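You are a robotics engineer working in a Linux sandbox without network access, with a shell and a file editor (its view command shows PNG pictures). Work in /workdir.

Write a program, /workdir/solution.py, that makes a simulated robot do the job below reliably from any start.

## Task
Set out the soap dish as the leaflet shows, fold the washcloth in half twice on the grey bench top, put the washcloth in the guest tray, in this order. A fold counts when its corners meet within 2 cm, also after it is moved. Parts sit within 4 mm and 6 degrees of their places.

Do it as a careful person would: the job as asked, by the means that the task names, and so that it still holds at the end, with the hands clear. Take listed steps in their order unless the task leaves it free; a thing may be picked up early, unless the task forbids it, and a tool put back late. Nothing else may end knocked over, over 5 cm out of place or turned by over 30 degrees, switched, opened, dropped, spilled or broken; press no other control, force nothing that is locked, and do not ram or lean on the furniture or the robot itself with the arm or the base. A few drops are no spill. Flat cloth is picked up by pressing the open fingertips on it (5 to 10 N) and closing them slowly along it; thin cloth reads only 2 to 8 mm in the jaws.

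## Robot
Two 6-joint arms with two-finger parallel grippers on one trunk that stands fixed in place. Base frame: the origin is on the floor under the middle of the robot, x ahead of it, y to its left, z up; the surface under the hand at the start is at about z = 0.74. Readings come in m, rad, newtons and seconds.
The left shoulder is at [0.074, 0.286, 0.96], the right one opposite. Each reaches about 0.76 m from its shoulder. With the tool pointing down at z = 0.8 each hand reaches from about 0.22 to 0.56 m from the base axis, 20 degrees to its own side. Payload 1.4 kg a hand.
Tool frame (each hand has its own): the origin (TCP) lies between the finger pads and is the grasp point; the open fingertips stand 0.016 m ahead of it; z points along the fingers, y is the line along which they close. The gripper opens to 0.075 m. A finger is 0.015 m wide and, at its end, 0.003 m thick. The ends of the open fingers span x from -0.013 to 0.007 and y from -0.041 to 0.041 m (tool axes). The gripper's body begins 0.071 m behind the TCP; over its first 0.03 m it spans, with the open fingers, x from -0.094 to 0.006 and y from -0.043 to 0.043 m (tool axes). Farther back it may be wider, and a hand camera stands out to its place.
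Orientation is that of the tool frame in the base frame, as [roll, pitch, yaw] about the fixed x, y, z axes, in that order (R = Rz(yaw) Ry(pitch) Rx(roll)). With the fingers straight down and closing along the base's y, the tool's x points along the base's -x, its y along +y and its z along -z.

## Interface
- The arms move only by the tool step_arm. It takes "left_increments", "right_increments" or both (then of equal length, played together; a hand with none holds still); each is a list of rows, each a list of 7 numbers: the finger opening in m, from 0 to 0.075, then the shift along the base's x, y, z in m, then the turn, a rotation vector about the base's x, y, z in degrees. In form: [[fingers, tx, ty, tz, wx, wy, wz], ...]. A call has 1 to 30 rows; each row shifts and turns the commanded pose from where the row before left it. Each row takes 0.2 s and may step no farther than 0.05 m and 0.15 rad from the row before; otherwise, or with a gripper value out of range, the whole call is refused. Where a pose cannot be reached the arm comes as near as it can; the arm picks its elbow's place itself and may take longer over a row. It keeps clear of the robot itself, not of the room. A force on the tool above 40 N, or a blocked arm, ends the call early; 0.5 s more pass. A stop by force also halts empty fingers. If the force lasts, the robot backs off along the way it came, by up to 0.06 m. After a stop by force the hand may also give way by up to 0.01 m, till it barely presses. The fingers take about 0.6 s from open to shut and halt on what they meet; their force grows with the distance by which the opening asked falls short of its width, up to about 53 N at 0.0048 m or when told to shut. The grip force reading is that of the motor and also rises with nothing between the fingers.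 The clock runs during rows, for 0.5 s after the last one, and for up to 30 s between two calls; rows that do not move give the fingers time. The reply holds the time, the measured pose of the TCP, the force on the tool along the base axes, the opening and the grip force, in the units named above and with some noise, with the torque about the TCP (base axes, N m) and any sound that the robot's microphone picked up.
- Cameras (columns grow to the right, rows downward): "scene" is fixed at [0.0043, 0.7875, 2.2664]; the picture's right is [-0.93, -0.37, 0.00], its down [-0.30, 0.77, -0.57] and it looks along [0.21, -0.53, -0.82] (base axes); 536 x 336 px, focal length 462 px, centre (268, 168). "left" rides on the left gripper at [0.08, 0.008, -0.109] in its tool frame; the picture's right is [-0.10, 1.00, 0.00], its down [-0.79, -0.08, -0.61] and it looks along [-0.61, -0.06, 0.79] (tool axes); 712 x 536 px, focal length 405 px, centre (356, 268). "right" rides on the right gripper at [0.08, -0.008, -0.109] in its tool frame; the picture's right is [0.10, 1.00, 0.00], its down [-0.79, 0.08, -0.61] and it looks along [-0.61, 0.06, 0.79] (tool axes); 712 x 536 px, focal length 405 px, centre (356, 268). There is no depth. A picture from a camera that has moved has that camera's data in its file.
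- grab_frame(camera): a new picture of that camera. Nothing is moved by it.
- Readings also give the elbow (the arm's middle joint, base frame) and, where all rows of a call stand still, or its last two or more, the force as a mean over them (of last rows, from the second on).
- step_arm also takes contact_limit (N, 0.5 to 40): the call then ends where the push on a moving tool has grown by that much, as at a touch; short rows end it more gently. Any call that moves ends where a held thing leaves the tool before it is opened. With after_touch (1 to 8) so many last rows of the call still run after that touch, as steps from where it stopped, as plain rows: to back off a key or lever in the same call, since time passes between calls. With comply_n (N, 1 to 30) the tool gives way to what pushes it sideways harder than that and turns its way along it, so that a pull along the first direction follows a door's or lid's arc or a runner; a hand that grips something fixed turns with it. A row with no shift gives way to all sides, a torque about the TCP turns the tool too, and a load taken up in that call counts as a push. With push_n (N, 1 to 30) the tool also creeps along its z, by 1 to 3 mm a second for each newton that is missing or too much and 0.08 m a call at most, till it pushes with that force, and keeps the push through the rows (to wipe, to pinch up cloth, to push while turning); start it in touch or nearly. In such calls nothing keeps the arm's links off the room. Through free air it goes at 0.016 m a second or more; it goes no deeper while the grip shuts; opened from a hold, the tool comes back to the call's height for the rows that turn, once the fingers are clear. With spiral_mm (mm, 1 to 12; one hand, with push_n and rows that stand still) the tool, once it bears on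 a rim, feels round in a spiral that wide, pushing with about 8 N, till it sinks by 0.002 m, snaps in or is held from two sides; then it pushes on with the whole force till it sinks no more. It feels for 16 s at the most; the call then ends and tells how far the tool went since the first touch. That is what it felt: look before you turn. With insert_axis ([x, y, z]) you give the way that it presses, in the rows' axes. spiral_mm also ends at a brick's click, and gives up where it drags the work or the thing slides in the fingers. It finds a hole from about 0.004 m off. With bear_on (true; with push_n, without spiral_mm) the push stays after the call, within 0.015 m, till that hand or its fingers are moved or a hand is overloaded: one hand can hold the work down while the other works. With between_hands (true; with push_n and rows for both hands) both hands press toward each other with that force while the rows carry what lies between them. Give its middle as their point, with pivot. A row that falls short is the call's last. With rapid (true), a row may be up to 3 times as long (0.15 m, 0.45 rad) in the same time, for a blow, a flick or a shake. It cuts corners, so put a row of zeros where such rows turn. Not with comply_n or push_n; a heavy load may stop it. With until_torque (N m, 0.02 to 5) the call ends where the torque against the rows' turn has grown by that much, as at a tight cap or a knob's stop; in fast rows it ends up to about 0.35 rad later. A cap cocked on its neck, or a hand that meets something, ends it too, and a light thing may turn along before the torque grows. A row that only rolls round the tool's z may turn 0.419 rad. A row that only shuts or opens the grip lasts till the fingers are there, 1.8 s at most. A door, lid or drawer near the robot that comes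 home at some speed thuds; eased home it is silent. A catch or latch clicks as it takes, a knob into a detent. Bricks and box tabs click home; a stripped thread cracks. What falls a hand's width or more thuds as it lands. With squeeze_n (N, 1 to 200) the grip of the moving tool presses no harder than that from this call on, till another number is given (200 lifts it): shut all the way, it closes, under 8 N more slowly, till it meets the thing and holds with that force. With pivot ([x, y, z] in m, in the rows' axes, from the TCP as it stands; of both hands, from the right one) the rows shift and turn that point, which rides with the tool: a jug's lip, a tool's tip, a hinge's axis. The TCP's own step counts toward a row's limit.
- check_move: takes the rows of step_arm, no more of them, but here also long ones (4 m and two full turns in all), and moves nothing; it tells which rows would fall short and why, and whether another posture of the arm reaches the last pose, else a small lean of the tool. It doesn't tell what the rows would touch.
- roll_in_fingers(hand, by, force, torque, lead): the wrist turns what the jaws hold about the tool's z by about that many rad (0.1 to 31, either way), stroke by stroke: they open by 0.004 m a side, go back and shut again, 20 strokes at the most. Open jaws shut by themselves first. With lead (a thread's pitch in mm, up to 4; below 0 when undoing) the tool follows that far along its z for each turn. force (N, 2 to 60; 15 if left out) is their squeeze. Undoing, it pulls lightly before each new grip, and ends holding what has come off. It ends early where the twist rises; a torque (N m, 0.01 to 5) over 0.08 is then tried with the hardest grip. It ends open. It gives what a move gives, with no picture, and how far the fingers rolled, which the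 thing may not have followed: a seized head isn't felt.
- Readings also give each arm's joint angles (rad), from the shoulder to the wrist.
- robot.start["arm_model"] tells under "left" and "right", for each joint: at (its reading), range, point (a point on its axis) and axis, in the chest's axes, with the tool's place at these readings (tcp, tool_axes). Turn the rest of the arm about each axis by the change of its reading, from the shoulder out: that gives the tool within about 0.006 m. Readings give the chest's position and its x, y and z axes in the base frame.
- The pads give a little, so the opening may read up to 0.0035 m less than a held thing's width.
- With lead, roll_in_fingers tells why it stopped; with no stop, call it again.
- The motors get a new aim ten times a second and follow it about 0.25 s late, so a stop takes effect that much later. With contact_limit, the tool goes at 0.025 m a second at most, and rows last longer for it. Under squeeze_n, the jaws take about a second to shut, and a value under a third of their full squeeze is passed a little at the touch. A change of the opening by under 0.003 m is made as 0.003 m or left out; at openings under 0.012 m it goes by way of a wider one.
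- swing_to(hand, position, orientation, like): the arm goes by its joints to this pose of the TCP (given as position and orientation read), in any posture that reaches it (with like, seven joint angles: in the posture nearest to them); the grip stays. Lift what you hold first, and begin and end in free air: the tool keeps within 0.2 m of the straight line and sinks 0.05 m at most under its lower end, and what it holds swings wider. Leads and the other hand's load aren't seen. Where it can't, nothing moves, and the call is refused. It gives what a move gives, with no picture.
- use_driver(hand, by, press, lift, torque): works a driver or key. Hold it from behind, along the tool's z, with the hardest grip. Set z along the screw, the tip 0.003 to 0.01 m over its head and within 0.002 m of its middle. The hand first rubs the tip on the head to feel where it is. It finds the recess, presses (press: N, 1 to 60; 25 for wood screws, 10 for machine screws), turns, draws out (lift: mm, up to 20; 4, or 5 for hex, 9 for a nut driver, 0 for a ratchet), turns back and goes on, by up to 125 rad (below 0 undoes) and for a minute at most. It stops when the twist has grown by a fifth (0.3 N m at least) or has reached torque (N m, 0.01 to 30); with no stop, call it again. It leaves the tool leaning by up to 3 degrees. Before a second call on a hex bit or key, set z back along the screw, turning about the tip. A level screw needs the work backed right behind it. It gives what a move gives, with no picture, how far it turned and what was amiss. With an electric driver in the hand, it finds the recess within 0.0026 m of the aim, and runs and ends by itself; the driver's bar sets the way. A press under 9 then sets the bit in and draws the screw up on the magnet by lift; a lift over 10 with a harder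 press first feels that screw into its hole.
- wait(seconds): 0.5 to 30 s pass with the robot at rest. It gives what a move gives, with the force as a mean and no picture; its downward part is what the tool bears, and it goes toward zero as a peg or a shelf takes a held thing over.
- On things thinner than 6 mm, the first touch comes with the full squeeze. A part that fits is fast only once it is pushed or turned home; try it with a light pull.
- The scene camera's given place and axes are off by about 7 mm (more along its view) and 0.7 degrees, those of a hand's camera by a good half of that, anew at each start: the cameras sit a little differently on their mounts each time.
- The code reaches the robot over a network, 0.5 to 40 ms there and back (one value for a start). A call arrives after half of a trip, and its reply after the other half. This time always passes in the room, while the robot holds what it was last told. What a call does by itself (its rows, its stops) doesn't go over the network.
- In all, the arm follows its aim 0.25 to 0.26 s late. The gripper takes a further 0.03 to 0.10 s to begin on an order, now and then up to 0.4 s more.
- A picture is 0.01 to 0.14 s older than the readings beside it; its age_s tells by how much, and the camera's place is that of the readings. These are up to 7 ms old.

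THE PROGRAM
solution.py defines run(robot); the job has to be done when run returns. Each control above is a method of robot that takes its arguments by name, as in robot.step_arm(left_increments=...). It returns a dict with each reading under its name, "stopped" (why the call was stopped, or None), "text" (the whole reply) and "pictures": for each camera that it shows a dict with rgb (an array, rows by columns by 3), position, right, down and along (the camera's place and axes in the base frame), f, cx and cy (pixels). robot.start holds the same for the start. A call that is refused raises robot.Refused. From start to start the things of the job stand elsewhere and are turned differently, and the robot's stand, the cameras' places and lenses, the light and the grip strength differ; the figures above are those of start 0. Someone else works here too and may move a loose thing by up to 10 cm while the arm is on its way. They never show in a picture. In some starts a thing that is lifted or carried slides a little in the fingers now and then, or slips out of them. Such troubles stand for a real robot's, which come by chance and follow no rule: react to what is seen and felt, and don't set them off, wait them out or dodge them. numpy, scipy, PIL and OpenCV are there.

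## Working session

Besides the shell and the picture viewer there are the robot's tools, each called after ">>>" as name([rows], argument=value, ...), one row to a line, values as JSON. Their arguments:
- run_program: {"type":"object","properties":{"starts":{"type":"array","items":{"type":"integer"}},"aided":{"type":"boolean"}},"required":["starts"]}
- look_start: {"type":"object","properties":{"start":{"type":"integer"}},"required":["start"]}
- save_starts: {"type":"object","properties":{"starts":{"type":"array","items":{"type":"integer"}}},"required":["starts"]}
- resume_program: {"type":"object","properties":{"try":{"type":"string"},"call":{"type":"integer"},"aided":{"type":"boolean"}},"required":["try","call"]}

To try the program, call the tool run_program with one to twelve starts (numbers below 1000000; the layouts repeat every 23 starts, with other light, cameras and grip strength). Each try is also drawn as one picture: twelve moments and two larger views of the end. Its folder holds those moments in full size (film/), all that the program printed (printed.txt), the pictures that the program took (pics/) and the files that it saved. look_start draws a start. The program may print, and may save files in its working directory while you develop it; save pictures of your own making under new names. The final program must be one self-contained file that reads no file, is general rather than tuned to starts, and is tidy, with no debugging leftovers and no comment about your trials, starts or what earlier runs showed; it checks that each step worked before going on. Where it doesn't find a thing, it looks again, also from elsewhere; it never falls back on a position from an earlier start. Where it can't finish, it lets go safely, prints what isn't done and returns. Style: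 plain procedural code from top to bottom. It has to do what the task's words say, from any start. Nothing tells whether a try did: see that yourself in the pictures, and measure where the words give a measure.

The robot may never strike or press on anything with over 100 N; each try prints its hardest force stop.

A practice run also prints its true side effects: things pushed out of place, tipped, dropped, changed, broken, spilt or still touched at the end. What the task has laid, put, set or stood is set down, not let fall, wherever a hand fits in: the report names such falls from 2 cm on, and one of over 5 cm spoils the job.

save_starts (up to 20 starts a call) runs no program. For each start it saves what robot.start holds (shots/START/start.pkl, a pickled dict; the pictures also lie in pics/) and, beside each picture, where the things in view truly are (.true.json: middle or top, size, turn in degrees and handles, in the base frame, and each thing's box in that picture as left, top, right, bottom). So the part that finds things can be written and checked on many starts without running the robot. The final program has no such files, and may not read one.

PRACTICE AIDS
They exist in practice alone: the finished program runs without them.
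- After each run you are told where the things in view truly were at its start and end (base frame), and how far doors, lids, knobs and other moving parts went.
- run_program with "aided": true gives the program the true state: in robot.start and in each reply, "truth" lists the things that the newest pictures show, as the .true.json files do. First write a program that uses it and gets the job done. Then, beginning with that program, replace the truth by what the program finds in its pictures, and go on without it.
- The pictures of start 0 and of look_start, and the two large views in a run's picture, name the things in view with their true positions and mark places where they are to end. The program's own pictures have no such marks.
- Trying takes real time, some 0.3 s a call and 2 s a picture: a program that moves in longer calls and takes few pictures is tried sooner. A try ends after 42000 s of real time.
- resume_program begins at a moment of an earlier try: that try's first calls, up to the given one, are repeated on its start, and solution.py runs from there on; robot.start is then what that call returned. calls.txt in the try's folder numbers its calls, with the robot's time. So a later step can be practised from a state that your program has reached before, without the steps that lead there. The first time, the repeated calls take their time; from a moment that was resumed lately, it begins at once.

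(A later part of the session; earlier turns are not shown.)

```bash
cd /workdir; ls; wc -l src/*.py dev/hooks.py dev/e13.py
```

```text
__pycache__
dev
pics
runs
shots
solution.py
src
src_before_031
src_before_032
src_before_041
start0
view
   417 src/10_arm.py
   483 src/20_see.py
   183 src/30_survey.py
   539 src/40_parts.py
   720 src/50_cloth.py
    55 src/60_job.py
   101 dev/hooks.py
    76 dev/e13.py
  2574 total
```

```bash
cd /workdir; cat src/10_arm.py
```

```text
"""Sets out the soap dish, folds the washcloth in half twice and lays it in the guest tray.

The arms' readings are some degrees off, so both arms are first calibrated on pictures of the
tray. Every thing is then measured again from close by before it is taken or set down, and each
step is checked in a new picture. Lengths are in m, angles in rad, places in the base frame.
"""
from itertools import permutations, product

import cv2
import numpy as np
from scipy import ndimage
from scipy.optimize import least_squares
from scipy.spatial.distance import cdist
from scipy.spatial.transform import Rotation

HANDS = ("left", "right")
OTHER = {"left": "right", "right": "left"}
BENCH_Z = 0.74
UP = np.array([0.0, 0.0, 1.0])
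DEG = np.pi / 180

ROBOT = {}    # the link to the robot and its last reply
ARM = {}      # by hand: model, calibration and state of the command
THINGS = {}   # by name: where the thing was last measured
MARKS = {}    # by name: the things that haven't been moved since, as landmarks
SIGHTS = []   # measurements of landmarks, for the calibration
BENCH = {}    # the bench top's front and left edges
ASKEW = {}    # by name: how a seated part lies off its place, in the tray's axes


# ------------------------------------------------------------------ geometry

def turn(vector):
    return cv2.Rodrigues(np.asarray(vector, float))[0]


def turn_of(matrix):
    return Rotation.from_matrix(matrix).as_rotvec()


def yaw_matrix(yaw):
    return turn([0, 0, yaw])


def yaw_of(matrix):
    return np.arctan2(matrix[1, 0], matrix[0, 0])


def wrap(angle, period=2 * np.pi):
    return (angle + period / 2) % period - period / 2


def unit(vector):
    return vector / (np.linalg.norm(vector, axis=-1, keepdims=True) + 1e-12)


def heading(yaw):
    return np.array([np.cos(yaw), np.sin(yaw), 0.0])


def compose(a, b):
    """Poses are pairs of a position and a rotation matrix."""
    return a[0] + a[1] @ b[0], a[1] @ b[1]


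def inverse(a):
    return -a[1].T @ a[0], a[1].T


def flat_pose(x, y, z, yaw):
    return np.array([x, y, z], float), yaw_matrix(yaw)


def apart(a, b, lever=0.06):
    """The distance of two poses, with their turn counted at this lever."""
    return np.linalg.norm(np.r_[a[0] - b[0], lever * turn_of(a[1] @ b[1].T)])


def raised(pose, height):
    return pose[0] + height * UP, pose[1]


def tipped(pose, way, tilt):
    """The fingertips' pose with the fingers tipped so that they point along way."""
    return pose[0], turn(np.cross(way, UP) * tilt) @ pose[1]


# ------------------------------------------------------------------ the arms

JOINTS = [0, 1, 3, 4, 5, 6]
UPRIGHT = np.array([0, 0, 1, 1, 1, 0]) * np.pi / 2
DOWN = np.diag([-1.0, 1.0, -1.0])
TIP = np.array([-0.001, 0.0, 0.016])   # between the fingertips, in the tool frame
OPEN = 0.075
FRICTION = np.array([0.0055, 0.021, 0.016, 0.010, 0.009, 0.010])   # how far a joint trails
STIFFNESS = np.array([80.0, 80.0, 80.0, 10.0, 10.0, 10.0])         # of the joints, in N m/rad

# Spread of an arm's errors: joint zeros, shift and tilt of its base, shift and turn of its hand, sag.
ERROR_SPREAD = np.r_[np.array([1, 1.5, 1.5, 3, 3, 3]) * DEG, [0.008] * 3, [0.6 * DEG] * 2,
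                     [0.003] * 3, [1.5 * DEG] * 3, [0.02] * 2]


def tool_axes(yaw, lean=0.0, side=0.0):
    """Fingers down and closing across the heading yaw; lean tips them towards that heading."""
    return yaw_matrix(yaw) @ turn([side, 0, 0]) @ turn([0, -lean, 0]) @ DOWN


def chain(hand, q):
    """The model's TCP pose at these joint angles, with a point and the axis of each joint."""
    arm = ARM[hand]
    pose, points, axes = (np.zeros(3), np.eye(3)), [], []
    for point, axis, angle in zip(arm["point"], arm["axis"], q - arm["at"]):
        points.append(pose[0] + pose[1] @ point)
        axes.append(pose[1] @ axis)
        step = turn(axis * angle)
        pose = compose(pose, (point - step @ point, step))
    return compose(pose, arm["tcp"]), np.array(points), np.array(axes)


def model_joints(hand, positions, axes):
    """Joint angles that give these TCP poses in the model; a stretched arm where too far."""
    tcp, points, joint_axes = ARM[hand]["upright"]
    wrist = np.array([points[3, 0], points[3, 1], points[4, 2]])
    fore = points[3] - points[2]
    upper, lower = np.linalg.norm(points[2] - points[1]), np.linalg.norm(fore)
    w = positions + axes @ (DOWN.T @ (wrist - tcp[0])) - np.r_[points[0, :2], points[1, 2]]
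    swing = np.arctan2(w[:, 1], w[:, 0])
    local = Rotation.from_rotvec(np.outer(-swing, UP)).as_matrix() @ axes @ DOWN.T
    pitch = np.arctan2(local[:, 0, 2], local[:, 2, 2])
    tilt = -np.arcsin(np.clip(local[:, 1, 2], -1, 1))
    roll = np.arctan2(local[:, 1, 0], local[:, 1, 1])
    drop = points[3, 2] - wrist[2]
    out = np.hypot(w[:, 0], w[:, 1]) - (points[1, 0] - points[0, 0]) + drop * np.sin(pitch)
    high = w[:, 2] + drop * np.cos(pitch)
    bend = np.arccos(np.clip((out ** 2 + high ** 2 - upper ** 2 - lower ** 2) / (2 * upper * lower), -1, 1))
    shoulder = np.arctan2(out, high) - np.arctan2(lower * np.sin(bend), upper + lower * np.cos(bend))
    elbow = bend - np.arctan2(fore[0], fore[2])
    return UPRIGHT + np.c_[swing * np.sign(joint_axes[0, 2]), shoulder, elbow, pitch - shoulder - elbow,
                           tilt * np.sign(joint_axes[4, 0]), roll * np.sign(joint_axes[5, 2])]


def sag_levers(q):
    """Rough level distance of the wrist from the shoulder and from the elbow."""
    fore = 0.25 * np.sin(q[..., 1] + q[..., 2] - 0.24)
    return np.stack([0.26 * np.sin(q[..., 1]) + fore - 0.35, fore - 0.2], -1)


def error_frames(hand):
    error, shoulder = ARM[hand]["error"], ARM[hand]["upright"][1][1]
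    tilt = turn([error[9], error[10], 0])
    return (shoulder - tilt @ shoulder + error[6:9], tilt), (TIP + error[11:14], turn(error[14:17]))


def tip_pose(hand, q, with_twists=False):
    """Calibrated pose of the fingertips; on request also its twist for each of the arm's errors."""
    error, levers = ARM[hand]["error"], sag_levers(q)
    base, mount = error_frames(hand)
    tcp, points, axes = chain(hand, q + error[:6] + np.r_[0, error[17:] * levers, 0, 0, 0])
    pose = compose(compose(base, tcp), mount)
    if not with_twists:
        return pose
    joints = np.c_[np.cross(axes, pose[0] - base[0] - points @ base[1].T), axes]
    level, none = np.eye(3)[:2], np.zeros((3, 3))
    return pose, np.r_[joints, np.c_[np.eye(3), none], np.c_[np.cross(level, pose[0] - points[1]), level],
                       np.c_[pose[1].T, none], np.c_[none, pose[1].T], joints[1:3] * levers[:, None]].T


def joints_for(hand, poses):
    """Joint readings that put the fingertips at these poses, and how much room the joints have left."""
    error = ARM[hand]["error"]
    base, mount = (inverse(frame) for frame in error_frames(hand))
    positions, axes = np.array([p[0] for p in poses]), np.array([p[1] for p in poses])
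    q = model_joints(hand, (positions + axes @ mount[0]) @ base[1].T + base[0], base[1] @ axes @ mount[1])
    q -= error[:6]
    q[:, 1:3] -= error[17:] * sag_levers(q)
    low, high = ARM[hand]["range"].T
    return np.clip(q, low, high), np.minimum(q - low, high - q).min(1)


def in_reach(hand, poses, room=0.03):
    return joints_for(hand, poses)[1].min() > room


def hand_pose(hand):
    return tip_pose(hand, ARM[hand]["q"])


def read_tcp(reply, hand):
    return (np.array(reply[hand + "_position"]),
            Rotation.from_euler("xyz", reply[hand + "_orientation"]).as_matrix())


def take_reading(reply):
    ROBOT["reply"] = reply
    for hand in HANDS:
        arm, (position, axes) = ARM[hand], read_tcp(reply, hand)
        q = model_joints(hand, position[None], axes[None])[0]
        arm.update(lead=arm["lead"] + arm.get("q", q) - q, q=q, width=reply[hand + "_grip_width"])


def camera_pose(picture):
    axes = np.array([picture["right"], picture["down"], picture["along"]], float).T
    return np.array(picture["position"], float), Rotation.from_matrix(axes).as_matrix()


def set_up(robot):
    ROBOT["link"] = robot
    for store in (THINGS, MARKS, SIGHTS, BENCH):
        store.clear()
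    ASKEW.update({name: np.zeros(6) for name in PARTS})
    start = robot.start
    chest = np.array(start["chest position"])
    for hand in HANDS:
        model = start["arm_model"][hand]
        limits = np.array(model["range"])[JOINTS] + np.outer(FRICTION + 0.012, [1, -1])
        limits[2, 0] = 0.55   # the elbow stays a little bent
        tips = compose(read_tcp(start, hand), (TIP, np.eye(3)))
        ARM[hand] = {
            "at": np.array(model["at"])[JOINTS], "range": limits,
            "point": np.array(model["point"])[JOINTS] + chest, "axis": unit(np.array(model["axis"])[JOINTS]),
            "tcp": (np.array(model["tcp"]) + chest, Rotation.from_matrix(np.array(model["tool_axes"]).T).as_matrix()),
            "camera": compose(inverse(tips), camera_pose(start["pictures"][hand])),
            "error": np.zeros(len(ERROR_SPREAD)), "grip": OPEN}
        forget_lead(hand)
        ARM[hand]["upright"] = chain(hand, UPRIGHT)
    take_reading(start)


# ------------------------------------------------------------------ moving

def forget_lead(hand):
    """After a stop the command stands about at the reading, until the joints show how they trail it."""
    ARM[hand].update(lead=np.zeros(6), bias=np.zeros(6), unsure=np.ones(6, bool))


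def send(rows, **options):
    """Plays rows for one or both hands and tells whether they ran in full."""
    count = len(next(iter(rows.values())))
    for first in range(0, count, 30):
        lists = {hand + "_increments": np.asarray(part[first:first + 30], float).tolist()
                 for hand, part in rows.items()}
        reply = ROBOT["link"].step_arm(**lists, **options)
        take_reading(reply)
        if reply["stopped"] or "out of reach" in reply["text"]:
            for hand in rows:
                forget_lead(hand)
            return False
    return True


def still_rows(openings):
    return [[opening, 0, 0, 0, 0, 0, 0] for opening in openings]


def rows_along(hand, commands):
    """Rows that take the hand's command through these joint angles."""
    arm = ARM[hand]
    poses = [chain(hand, q)[0] for q in [arm["q"] + arm["lead"], *commands]]
    return np.array([np.r_[arm["grip"], b[0] - a[0], turn_of(b[1] @ a[1].T) / DEG] for a, b in zip(poses, poses[1:])])


def send_commands(commands, rest=1, **options):
    rows = {hand: rows_along(hand, path) for hand, path in commands.items()}
    sizes = np.max([np.maximum(np.linalg.norm(r[:, 1:4], axis=1) / 0.049, np.linalg.norm(r[:, 4:], axis=1) / 8.4)
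                    for r in rows.values()], axis=0)
    pieces = sizes.astype(int) + 1
    for hand, part in rows.items():
        part[:, 1:] /= pieces[:, None]
        rows[hand] = list(np.repeat(part, pieces, axis=0)) + still_rows([ARM[hand]["grip"]] * rest)
    if not send(rows, **options):
        return False
    for hand, path in commands.items():
        ARM[hand]["lead"] = path[-1] - ARM[hand]["q"]
    return True


def follow(paths, touching=False, push=0.0, rest=1, **options):
    """Takes the joints along these paths. Each command leads its joint by what friction holds back,
    and by as much more as presses the fingertips down with the force push."""
    commands, ways, biases, before = {}, {}, {}, {hand: ARM[hand]["q"] for hand in paths}
    for hand, path in paths.items():
        aim, lead, way = ARM[hand]["q"], ARM[hand]["lead"] - ARM[hand]["bias"], np.zeros(6)
        biases[hand] = -push * tip_pose(hand, path[-1], True)[1][2, :6] / STIFFNESS
        commands[hand] = []
        for q in path:
            moves = abs(q - aim) > 0.0015
            way = np.where(moves, np.sign(q - aim), way)
            pull = np.clip(way * lead, 0.85 * FRICTION, 2.5 * FRICTION) if len(path) == 1 else FRICTION
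            lead = np.where(moves, way * pull, lead)
            aim = np.where(moves, q, aim)
            commands[hand].append(aim + lead + biases[hand])
        ways[hand] = way
    if not send_commands(commands, rest, **options):
        return False
    for hand in paths:
        arm = ARM[hand]
        arm["bias"] = biases[hand]
        if not touching and not push:
            gone = abs(arm["q"] - before[hand]) * (ways[hand] != 0)
            trust = (gone > 0.004) * np.where(arm["unsure"], 1.0, np.where(gone > 0.1, 0.6, 0.2))
            arm["lead"] += trust * (ways[hand] * FRICTION - arm["lead"])
            arm["unsure"] &= trust == 0
    return True


def eased(count):
    """Fractions of a move that starts briskly and ends gently."""
    share = np.arange(1, count + 1) / count
    return np.sin(share * np.pi / 2) if count > 2 else share


def between(a, b, share):
    return a[0] + share * (b[0] - a[0]), turn(share * turn_of(b[1] @ a[1].T)) @ a[1]


def move(targets, step=0.025, within=None, **options):
    """Moves the fingertips in straight lines; with within, goes on until they are that near."""
    starts = {hand: hand_pose(hand) for hand in targets}
    count = 1 + int(max(max(np.linalg.norm(pose[0] - starts[hand][0]) / step,
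                            np.linalg.norm(turn_of(pose[1] @ starts[hand][1].T)) / 0.1)
                        for hand, pose in targets.items()))
    done = follow({hand: joints_for(hand, [between(starts[hand], pose, s) for s in eased(count)])[0]
                   for hand, pose in targets.items()}, **options)
    for hand, pose in targets.items() if within else ():
        settle(hand, pose, within)
    return done


def miss(hand, pose):
    return apart(hand_pose(hand), pose)


def nudge(hand, point, shift, yaw=0.0):
    """Shifts a point that rides with the hand by a little, and turns it. The wrist sticks least, so it does
    the work; the shoulder joins in only to change the height."""
    pose, twists = tip_pose(hand, ARM[hand]["q"], True)
    speeds = np.r_[twists[:3, :6] + np.cross(twists[3:, :6].T, point - pose[0]).T, twists[5:, :6]]
    aims, joints = ([0, 1, 2, 3], [1, 3, 4, 5]) if shift[2] else ([0, 1, 3], [3, 4, 5])
    q, (low, high) = ARM[hand]["q"].copy(), ARM[hand]["range"].T
    q[joints] += np.linalg.solve(speeds[np.ix_(aims, joints)], np.r_[shift, yaw][aims])
    if (q < low - 0.005).any() or (q > high + 0.005).any():
        q = joints_for(hand, [(pose[0] + shift, yaw_matrix(yaw) @ pose[1])])[0][0]
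    return follow({hand: [np.clip(q, low, high)]})


def settle(hand, pose, within):
    """Makes up for what the fingertips still miss of a pose near by, till they are about this near to it."""
    for slack in within * np.array([1, 1, 1, 1.3, 1.7, 2.5]):
        now = hand_pose(hand)
        shift, twist = pose[0] - now[0], turn_of(pose[1] @ now[1].T)
        if np.linalg.norm(shift) > 0.016 or np.linalg.norm(twist[:2]) > 25 * slack:
            follow({hand: joints_for(hand, [pose])[0]})
        elif np.linalg.norm([*shift, 0.04 * twist[2]]) > slack:
            nudge(hand, now[0], shift * [1, 1, abs(shift[2]) > 0.7 * slack], twist[2])
        else:
            break


def press(hands, force):
    """Lowers the fingertips onto what is just beneath them, and presses with this force."""
    for _ in range(5):
        before = {hand: hand_pose(hand) for hand in hands}
        follow({hand: joints_for(hand, [raised(before[hand], -0.001)])[0] for hand in hands}, push=force, rest=0)
        if all(before[hand][0][2] - hand_pose(hand)[0][2] < 0.0015 for hand in hands):
            break


def travel(hand, pose, height=0.0):
    """Goes to a pose by the joints; on the way the fingertips keep above height and both ends."""
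    for _ in range(3):
        now, width = hand_pose(hand), ARM[hand]["width"]
        far = np.linalg.norm((pose[0] - now[0])[:2]) > 0.03 or np.linalg.norm(turn_of(pose[1] @ now[1].T)) > 0.4
        floor = max(min(now[0][2], pose[0][2]), height if far else 0.0)
        stops = [ARM[hand]["q"]] + [lifted_joints(hand, end, floor) for end in (now, pose)]
        stops.append(joints_for(hand, [pose])[0][0])
        path = []
        for leg, (a, b) in enumerate(zip(stops, stops[1:])):
            size = np.max(abs(b - a) / [0.08, 0.08, 0.1, 0.12, 0.12, 0.13])
            for share in eased(int(size * 1.3) + 2) if size > 0.02 else ():
                q = a + share * (b - a)
                path.append(lifted_joints(hand, tip_pose(hand, q), floor) if leg == 1 else q)
        if not path or follow({hand: path}, rest=2):
            return True
        if ARM[hand]["grip"] == 0 and ARM[hand]["width"] < 0.7 * width:
            break   # what it held is gone
    return False


def lifted_joints(hand, pose, floor=0.0):
    """Joint angles for this pose, raised to floor if lower. The tool tips outwards to spare the arm,
    and stays short of a place that is too far even so."""
    position = np.r_[pose[0][:2], max(pose[0][2], floor)]
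    away, tips = unit((position - ARM[hand]["point"][0]) * [1, 1, 0]), np.arange(0, 1.2, 0.01)
    axes = Rotation.from_rotvec(np.outer(tips, np.cross(away, UP))).as_matrix() @ pose[1]
    for short in np.arange(0, 0.3, 0.01):
        q, room = joints_for(hand, [(position - short * away, tool) for tool in axes])
        stretched = q[:, 2] <= ARM[hand]["range"][2, 0]
        if not stretched.all():
            break
    return q[np.argmin(tips + 20 * np.maximum(-room, 0) + np.maximum(0.85 - q[:, 2], 0) + 100 * stretched)]


def set_grip(hand, opening, rows=4, **options):
    ARM[hand]["grip"] = opening
    return any(send({hand: still_rows([opening] * rows)}, **options) for _ in range(3))


def back_off(hand, height=0.05):
    move({hand: tip_pose(hand, lifted_joints(hand, raised(hand_pose(hand), height)))}, 0.012)


def park(hand):
    """Takes the arm out to its own side, clear of the other one."""
    yaw = (0.35 if hand == "left" else -0.35)
    pose = np.r_[ARM[hand]["point"][0][:2], 0.98] + 0.22 * heading(yaw), tool_axes(yaw, 5 * DEG)
    if np.linalg.norm(hand_pose(hand)[0] - pose[0]) > 0.04:
        travel(hand, pose, 0.87)
```

```bash
cd /workdir; sed -n 1,380p src/50_cloth.py
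```

```text
# ------------------------------------------------------------------ seeing the cloth

SIDE = 0.272    # of the cloth when it lies flat
FINE = 0.001    # cell of its outline
BLUNT = 12      # the cost of taking a place on the outline that is no corner

# By the number of its folds: the size of the cloth's outline; how far that size, its sides and its corners
# may be off; and the level of its edge.
FOLDED_SIZE = np.array([(0.275, 0.275), (0.139, 0.281), (0.138, 0.142)])
FOLDED_PLAY = np.array([(0.011, 0.011, 0.008, 0.011), (0.008, 0.013, 0.013, 0.014), (0.011, 0.011, 0.011, 0.014)])
EDGE_LEVEL = (0.002, 0.006, 0.012)


def cloth_outline(views, middle, level=0.002, span=0.3):
    """The outline of the green patch near middle that all the views agree on: points 1 mm apart,
    anticlockwise, and for each whether it is the cloth's own edge and not that of a view."""
    grid = grid_over(middle[:2] - span, middle[:2] + span, FINE)
    green, seen = np.ones(grid.shape[:2], bool), np.zeros(grid.shape[:2], bool)
    for view in views:
        view = view | {"blind": ndimage.maximum_filter(view["blind"], 15)}
        tone, shown = from_above(view, cv2.blur(shade(view, GREEN), (3, 3)), BENCH_Z + level, grid)
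        green &= (tone > 0.27) | (shown == 0)
        seen |= shown > 0
    mask = cv2.morphologyEx((green & seen).astype(np.uint8), cv2.MORPH_CLOSE, np.ones((3, 3)))
    _, labels, stats, centres = cv2.connectedComponentsWithStats(cv2.morphologyEx(mask, cv2.MORPH_OPEN, np.ones((3, 3))))
    pieces = (stats[:, cv2.CC_STAT_AREA] > 800) & (np.linalg.norm(centres * FINE - span, axis=1) < 0.2)
    mask = (pieces[labels] & (labels > 0)).astype(np.uint8)
    if not mask.any():
        return None
    mask |= cv2.fillConvexPoly(0 * mask, cv2.convexHull(cv2.findNonZero(mask)), 1) & ~seen
    contour = max(cv2.findContours(mask, cv2.RETR_EXTERNAL, cv2.CHAIN_APPROX_NONE)[0], key=cv2.contourArea)
    if cv2.contourArea(contour) * FINE ** 2 < 0.004:
        return None
    columns, rows = contour[::-1 if cv2.contourArea(contour, True) > 0 else 1, 0].T
    points = ndimage.gaussian_filter1d(grid[rows, columns], 1.0, axis=0, mode="wrap")
    along = np.cumsum(np.linalg.norm(points - np.roll(points, 1, 0), axis=1))
    even = np.searchsorted(along, np.arange(0, along[-1], FINE))
    sure = ndimage.minimum_filter(seen, 7, mode="constant")[rows, columns]
    return {"points": points[even], "sure": sure[even], "area": cv2.contourArea(contour) * FINE ** 2,
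            "middle": np.r_[(points.min(0) + points.max(0)) / 2, BENCH_Z]}


def grip_points(outline):
    """The outline's corners, and some places between them: for each its index and place, its heading into
    the cloth, and how unlike a square's corner it is."""
    points = outline["points"] @ [1, 1j]
    legs = {count: (np.roll(points, -count) - points, np.roll(points, count) - points) for count in (12, 32)}
    near, far = (np.angle(behind / (ahead + 1e-9)) % (2 * np.pi) for ahead, behind in legs.values())
    costs = (np.maximum(near - 95 * DEG, 0) / (15 * DEG)) ** 2 + ((far - 90 * DEG) / (25 * DEG)) ** 2
    sharp = (near + far == ndimage.minimum_filter1d(near + far, 41, mode="wrap")) & (np.maximum(near, far) < 135 * DEG)
    blunt = (np.arange(len(points)) % 30 == 0) & (far < 190 * DEG) & ~ndimage.maximum_filter1d(sharp, 41, mode="wrap")
    usable = ndimage.minimum_filter1d(outline["sure"], 25, mode="wrap") & (bench_margin(outline["points"]) > -0.005)
    return [{"index": i, "place": np.r_[outline["points"][i], BENCH_Z], "inwards": np.angle(legs[32][0][i]) + far[i] / 2,
             "cost": min(costs[i], 7) if sharp[i] else BLUNT} for i in np.flatnonzero((sharp | blunt) & usable)]


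def edge_cost(outline, first, second):
    """How unlike one of the cloth's edges the outline is, from one grip point anticlockwise to another."""
    points = np.roll(outline["points"] @ [1, 1j], -first["index"])
    points = points[:(second["index"] - first["index"]) % len(points) + 1] - points[0]
    bulge, excess = (points / np.exp(1j * np.angle(points[-1]))).imag, len(points) * FINE - SIDE - 0.008
    better, worse = sorted([first["cost"], second["cost"]])
    return max(120 * excess, -10 * excess) - 28 * bulge.min() + 90 * bulge.max() + 0.6 * better + 0.5 * worse


def box_of(outline, yaw=0.0):
    """The four straight sides that follow an outline, as a box whose x axis is near yaw: its pose, size and
    corners (near right, far right, far left, near left), and how far the outline strays from it."""
    points = outline["points"]
    angle = cv2.minAreaRect((points * 1000).astype(np.float32))[2] * DEG
    axes = yaw_matrix(yaw + wrap(angle - yaw, np.pi / 2))[:2, :2]
    local = points @ axes
    low, high = local.min(0), local.max(0)
    lines = {}
    for axis in (0, 1):
        inner = outline["sure"] & (abs(local[:, 1 - axis] - (low + high)[1 - axis] / 2) < 0.42 * (high - low)[1 - axis])
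        for end, edge in ((-1, low[axis]), (1, high[axis])):
            side = local[inner & (abs(local[:, axis] - edge) < 0.25 * (high - low)[axis])]
            lines[axis, end] = np.polyfit(side[:, 1 - axis], side[:, axis], 1) if len(side) > 30 else (0.0, edge)
    corners = []
    for sx, sy in ((-1, -1), (1, -1), (1, 1), (-1, 1)):
        (a, b), (c, d) = lines[0, sx], lines[1, sy]
        corners.append(axes @ np.linalg.solve([[1, -a], [-c, 1]], [b, d]))
    corners = np.c_[corners, np.full(4, BENCH_Z)]
    along, across = np.array([[-1, 1, 1, -1], [-1, -1, 1, 1]]) @ corners / 2
    both = unit(along) + unit(np.cross(across, UP))
    strays = [abs(cv2.pointPolygonTest(corners[:, :2].astype(np.float32), point, True))
              for point in points[outline["sure"]].tolist()]
    return {"pose": (corners.mean(0), yaw_matrix(np.arctan2(both[1], both[0]))), "corners": corners,
            "size": np.linalg.norm([along, across], axis=1), "stray": max(strays, default=1.0),
            "gaps": np.linalg.norm(points - corners[:, None, :2], axis=2).min(1)}


def lies_folded(box, folds, slack=1.0):
    """Whether a box is that of the cloth with so many neat folds."""
    size = box["size"] if folds == 1 else np.sort(box["size"])
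    return (np.r_[abs(size - FOLDED_SIZE[folds]), box["stray"], box["gaps"].max()] < slack * FOLDED_PLAY[folds]).all()


def look_at_cloth(middle, folds):
    """The cloth's outline in pictures from both hands, with the fingers shut and out of the way."""
    for _ in range(3):
        views = []
        for hand in HANDS:
            ARM[hand]["grip"] = 0.0
            views.append(go_look(hand, np.r_[middle[:2], BENCH_Z], 0.42 - 0.05 * folds, lean=-25 * DEG, above=(5 + 4 * folds) * DEG))
        outline = cloth_outline([view for view in views if view], middle, EDGE_LEVEL[folds])
        if not outline or np.linalg.norm((outline["middle"] - middle)[:2]) < 0.06:
            break
        middle = outline["middle"]
    dbg("BOX", folds, bx(outline and box_of(outline)), outline and outline["area"] / SIDE ** 2, cloth_log(f"look {folds}"))
    return outline


def find_cloth(folds=0):
    """Looks for the cloth where the fixed camera shows it, and then all over the bench."""
    for hand in HANDS:
        park(hand)
    middle = work_place()
    rough = cloth_outline([look("scene")], middle, span=0.36)
    for place in ([rough["middle"]] if rough else []) + [middle, middle - 0.15 * Y, middle + 0.15 * Y]:
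        outline = look_at_cloth(place, folds)
        if outline:
            return outline
    return None


def work_place():
    """The middle of the part of the bench that both hands reach and that has room for the flat cloth."""
    position, axes = THINGS["tray"]
    tray_edge = position[1] + abs(axes[1, :2]) @ SHAPES["tray"]["size"][:2] / 2
    y = min(max(0.02, tray_edge + SIDE / 2 + 0.04), BENCH["left"] - SIDE / 2 - 0.03)
    return np.array([max(BENCH["front"] + 0.165, 0.41), y, BENCH_Z])


def fold_place():
    """Where the middle of the first fold is laid down, with the rest of the cloth beyond it."""
    return np.array([max(BENCH["front"] + 0.05, 0.345), work_place()[1], BENCH_Z])


# ------------------------------------------------------------------ handling the cloth

def clears_stand(hand, pose):
    """Whether the hand's camera and wrist keep ahead of the robot's own stand, or above it."""
    tcp, joints, _ = chain(hand, joints_for(hand, [pose])[0][0])
    camera = tcp[0] + tcp[1] @ (ARM[hand]["camera"][0] + TIP)
    return (camera[0] > 0.2 or camera[2] > 0.885) and (joints[3, 0] > 0.19 or joints[3, 2] > 0.93)


def pinch_pose(hand, point, yaw, least=10 * DEG):
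    """The fingertips' pose for a pinch at this point, leaning as little as the reach allows; or None."""
    for lean in [*np.arange(least, 33 * DEG, 2 * DEG), 4 * DEG]:
        pose = point, tool_axes(yaw, lean)
        if in_reach(hand, [pose, raised(pose, 0.06)], 0.06) and clears_stand(hand, pose):
            return pose
    return None


def glide(stops, step=0.02, **options):
    """Takes the fingertips through these poses without a halt, tipping the tools where the reach needs it.
    If the call is cut short, they go on from where they are."""
    last, paths = {hand: hand_pose(hand) for hand in stops[0]}, {hand: [] for hand in stops[0]}
    for stop in stops:
        count = 1 + int(max(apart(last[hand], pose, 0.18) for hand, pose in stop.items()) / step)
        for hand, pose in stop.items():
            paths[hand] += [lifted_joints(hand, between(last[hand], pose, (i + 1) / count)) for i in range(count)]
        last = stop
    for _ in range(3):
        if follow(paths, **options):
            break
        reached = sum(np.linalg.norm(path - ARM[hand]["q"], axis=1) for hand, path in paths.items()).argmin()
        paths = {hand: path[reached:] for hand, path in paths.items()}


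def shifted(poses, shift):
    return {hand: (pose[0] + shift, pose[1]) for hand, pose in poses.items()}


def holds_cloth(hands):
    return all(ARM[hand]["width"] > 0.001 for hand in hands)


def hover_over(hand, pose, opening, level=0.002, height=0.06):
    """Goes over a place where the cloth is to be pinched, and gives its outline as seen from there."""
    ARM[hand]["grip"] = opening
    travel(hand, raised(pose, height), 0.84)
    return cloth_outline([still_look(hand)], pose[0], level)


def poise(poses):
    """Brings the fingertips to these poses with care that both stand equally high."""
    move(poses, 0.012)
    for slack in (0.0015, 0.0015, 0.0018, 0.0022, 0.003):
        off = {hand: joints_for(hand, [pose])[0] for hand, pose in poses.items() if apart(hand_pose(hand), pose, 0.12) > slack}
        if off:
            follow(off)


def shut_slowly(hands):
    widths = {hand: min(ARM[hand]["width"], ARM[hand]["grip"]) for hand in hands}
    steps = np.arange(1, 3 + max(max(widths.values()) - 0.012, 0) // 0.004) * 0.004
    return send({hand: still_rows(list(np.where(width - steps > 0.0119, width - steps, 0.0)) + [0.0, 0.0])
                 for hand, width in widths.items()}, squeeze_n=200)


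def pinch(poses, thickness=0.003, force=7):
    """Presses the open fingertips on the cloth and closes them slowly along it."""
    poise(shifted(poses, (thickness + 0.007) * UP))
    dbg("over", pinch_log(poses))
    move(shifted(poses, (thickness - 0.002) * UP), 0.005, touching=True)
    for _ in range(3):
        press(poses, force)
        dbg("pressed", pinch_log(poses))
        if shut_slowly(poses):
            break
    dbg("closed", pinch_log(poses))
    for hand in poses:
        ARM[hand]["grip"] = 0.0
    return holds_cloth(poses)


def release(hands, opening=0.03):
    """Opens the fingers on cloth that lies on something, and draws them back clear of it."""
    for hand in hands:
        ARM[hand]["grip"] = opening
    for _ in range(2):
        if send({hand: still_rows([opening] * 3) for hand in hands}):
            break
    poses = {hand: hand_pose(hand) for hand in hands}
    glide([{hand: (pose[0] + 0.06 * UP - 0.07 * pose[1][:, 2] * [1, 1, 0], pose[1]) for hand, pose in poses.items()}], 0.014)


def drape(ends, way, path):
    """Lays down cloth that hangs from the hands, so that it trails behind them. They go along way to the
    poses ends; path tells how far before and how high over these they pass."""
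    stops = [shifted(ends, height * UP - before * way) for before, height in path]
    glide(stops[:1], rest=3)
    dbg("hanging", cloth_log("hanging"), [ps(hand_pose(hand)) for hand in ends])
    glide(stops[1:], 0.015)
    dbg("draped", pinch_log(stops[-1]), cloth_log("draped"))
    held = holds_cloth(ends)
    release(ends)
    return held


def path_onto_bench(length, thickness):
    """A path for drape that drags the lower edge a good way, so that no corner stays tucked under."""
    return [(length + 0.085, length + 0.022), (length + 0.06, length - 0.008), (length, length - 0.032),
            (0.04, 0.04), (0.0, 0.008 + thickness)]


# ------------------------------------------------------------------ spreading the cloth

def corner_grip(hand, corner, way):
    """How to pinch a corner so that it lies untwisted once the hands have drawn the cloth along way:
    the cost, pose and opening of the pinch and the hand's last heading; None if out of reach."""
    side, opening = 1 if hand == "left" else -1, 0.03 if corner["cost"] < BLUNT else 0.045
    for cost, across in enumerate(np.array([45, 70, -45, 90, 20, 0, -20]) * DEG):   # best across an edge
        twist, last = side * way[0] * across, 90 * DEG + way[0] * (45 * DEG - across)
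        inset = 0.022 + 0.003 * abs(np.sin(2 * twist)) + (opening / 2 - 0.018) * np.sin(twist) ** 2
        point = corner["place"] + inset * heading(corner["inwards"] - 10 * DEG * np.sin(2 * twist))
        pose = last < 120 * DEG and pinch_pose(hand, point, corner["inwards"] + twist)
        if pose:
            return {"cost": 0.3 * cost, "pose": pose, "opening": opening, "last": -side * np.clip(last, 40 * DEG, 90 * DEG)}
    return None


def arm_points(hand, pose):
    """Points along the forearm and round the hand, with the fingertips at this pose."""
    joints = chain(hand, joints_for(hand, [pose])[0][0])[1]
    body = pose[0] + np.array([(0, 0, 0), (-0.06, 0, -0.1), (0.06, 0, -0.12)]) @ pose[1].T
    return np.r_[np.linspace(joints[2], joints[3], 5), joints[4:], body]


def out_of_the_way(left, right):
    """The left hand's pose, leant away and moved aside as little as leaves room for a pinch by the right hand."""
    taken = np.r_[arm_points("right", right), arm_points("right", raised(right, 0.06))]
    points = np.linspace(left[0], np.r_[right[0][:2], left[0][2]] + 0.22 * Y, 11)
    poses = [left] + [(point, tool_axes(-80 * DEG, 38 * DEG)) for point in points]
    return next((pose for pose in poses if in_reach("left", [pose]) and clears_stand("left", pose)
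                 and cdist(arm_points("left", pose), taken).min() > 0.125), poses[-1])


def blame_on(point, doubts):
    """doubts lists places with what counts against taking them."""
    return sum(blame for place, blame in doubts if np.linalg.norm(point["place"] - place) < 0.03)


def choose_corners(outline, doubts):
    """The two places of the outline that most likely are the ends of one of the cloth's edges, and the way to draw them."""
    edges, plans = [], []
    for ends in permutations(grip_points(outline), 2):
        if 0.16 < np.linalg.norm(ends[0]["place"] - ends[1]["place"]) < SIDE + 0.025:
            edges.append((edge_cost(outline, *ends) + sum(blame_on(end, doubts) for end in ends), ends))
    for (cost, ends), sign in product(sorted(edges, key=lambda edge: edge[0])[:20], (-1, 1)):
        corners = dict(zip(HANDS, ends[::-sign]))
        across = unit(corners["left"]["place"] - corners["right"]["place"])[1]
        left, right = (across > -0.1 and corner_grip(hand, corners[hand], sign * X) for hand in HANDS)
        if left and right:
            start = raised(left["pose"], 0.025)
            drag = np.linalg.norm(out_of_the_way(start, right["pose"])[0] - start[0])
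            plans.append((cost + 0.2 * (left["cost"] + right["cost"]) + 3 * drag - 0.7 * across, corners, sign * X))
    dbg("pairs", [(round(float(p[0]), 1), p[1]["left"]["place"][:2].round(3).tolist(), p[1]["right"]["place"][:2].round(3).tolist(), int(p[2][0])) for p in sorted(plans, key=lambda p: p[0])[:3]])
    return min(plans, key=lambda plan: plan[0])[1:] if plans else None


def corner_near(outline, corner):
    """The grip point of a closer look that stands for this corner: the corner as it was if a finger hides it."""
    if not outline:
        return None
    near = [(point["cost"] + (np.linalg.norm(point["place"] - corner["place"]) / 0.018) ** 2, point)
            for point in grip_points(outline)]
    if np.linalg.norm(outline["points"][~outline["sure"]] - corner["place"][:2], axis=1).min(initial=1) < 0.013:
        near.append((BLUNT - 2, corner))
    cost, point = min(near, key=lambda entry: entry[0], default=(np.inf, None))
    return point if cost < 2 * BLUNT else None


def pinch_corner(hand, corner, way):
    """Goes over a corner, chooses the pinch anew from what shows there, and lifts the corner a little.
    Gives the hand's heading for laying it down, or None."""
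    grip = corner_grip(hand, corner, way)
    for _ in range(3):
        corner = corner_near(hover_over(hand, grip["pose"], grip["opening"]), corner)
        grip = corner and corner_grip(hand, corner, way)
        dbg("corner", hand, corner and (corner["place"][:2], round(corner["inwards"] / DEG), round(float(corner["cost"]), 1)), grip and (ps(grip["pose"]), round(grip["last"] / DEG)))
        if not grip:
            break
        ARM[hand]["grip"] = grip["opening"]
        pinch({hand: grip["pose"]})
        glide([{hand: raised(grip["pose"], 0.025)}], 0.01)
        if holds_cloth([hand]):
            return grip["last"]
    return None


def take_corners(corners, way):
    """Pinches one corner after the other. Gives the last headings of the hands that got theirs, and lets go
    unless both did."""
    park("right")
    yaws = {}
    for hand in HANDS:
        if yaws:
            glide([{"left": out_of_the_way(hand_pose("left"), corner_grip(hand, corners[hand], way)["pose"])}], 0.012)
            dbg("aside", cloth_log("aside"))
        yaw = pinch_corner(hand, corners[hand], way)
        if yaw is None:
            release(["left"])
            break
        yaws[hand] = yaw
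    return yaws


def trail_out(hand):
    """Lays down cloth that hangs from one hand, drawn out aslant so that its corners show."""
    side = 1 if hand == "left" else -1
    way = heading(side * 140 * DEG)
    park(OTHER[hand])
    drape({hand: (work_place() + 0.17 * way, tool_axes(-side * 50 * DEG, 10 * DEG))}, way,
          [(0.34, 0.37), (0.31, 0.3), (0.12, 0.09), (0.0, 0.012)])


def spread(yaws, way):
    """Lifts the cloth by the two held corners, stretches their edge and draws it down flat onto the bench.
    Gives the places where these corners then lie."""
    middle = work_place()

    def parted(half, x=0.38, z=BENCH_Z + 0.3):
        lean = np.interp(half, (0.05, 0.11), (30, 16)) * DEG
        return {hand: (np.array([x, middle[1] + side * half, z]), tool_axes(yaws[hand], lean)) for hand, side in zip(HANDS, (1, -1))}

    half = min(np.linalg.norm(hand_pose("left")[0] - hand_pose("right")[0]) / 2, 0.106)
    glide([{hand: raised(hand_pose(hand), 0.08) for hand in HANDS}, parted(half)])
    while half < 0.165 and holds_cloth(HANDS) and (hand_pose("left")[0] - hand_pose("right")[0])[1] / 2 > half - 0.003:
        half += 0.006
        glide([parted(half)])
        dbg("stretch", half, (hand_pose("left")[0] - hand_pose("right")[0]) / 2)
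    if not holds_cloth(HANDS):
```

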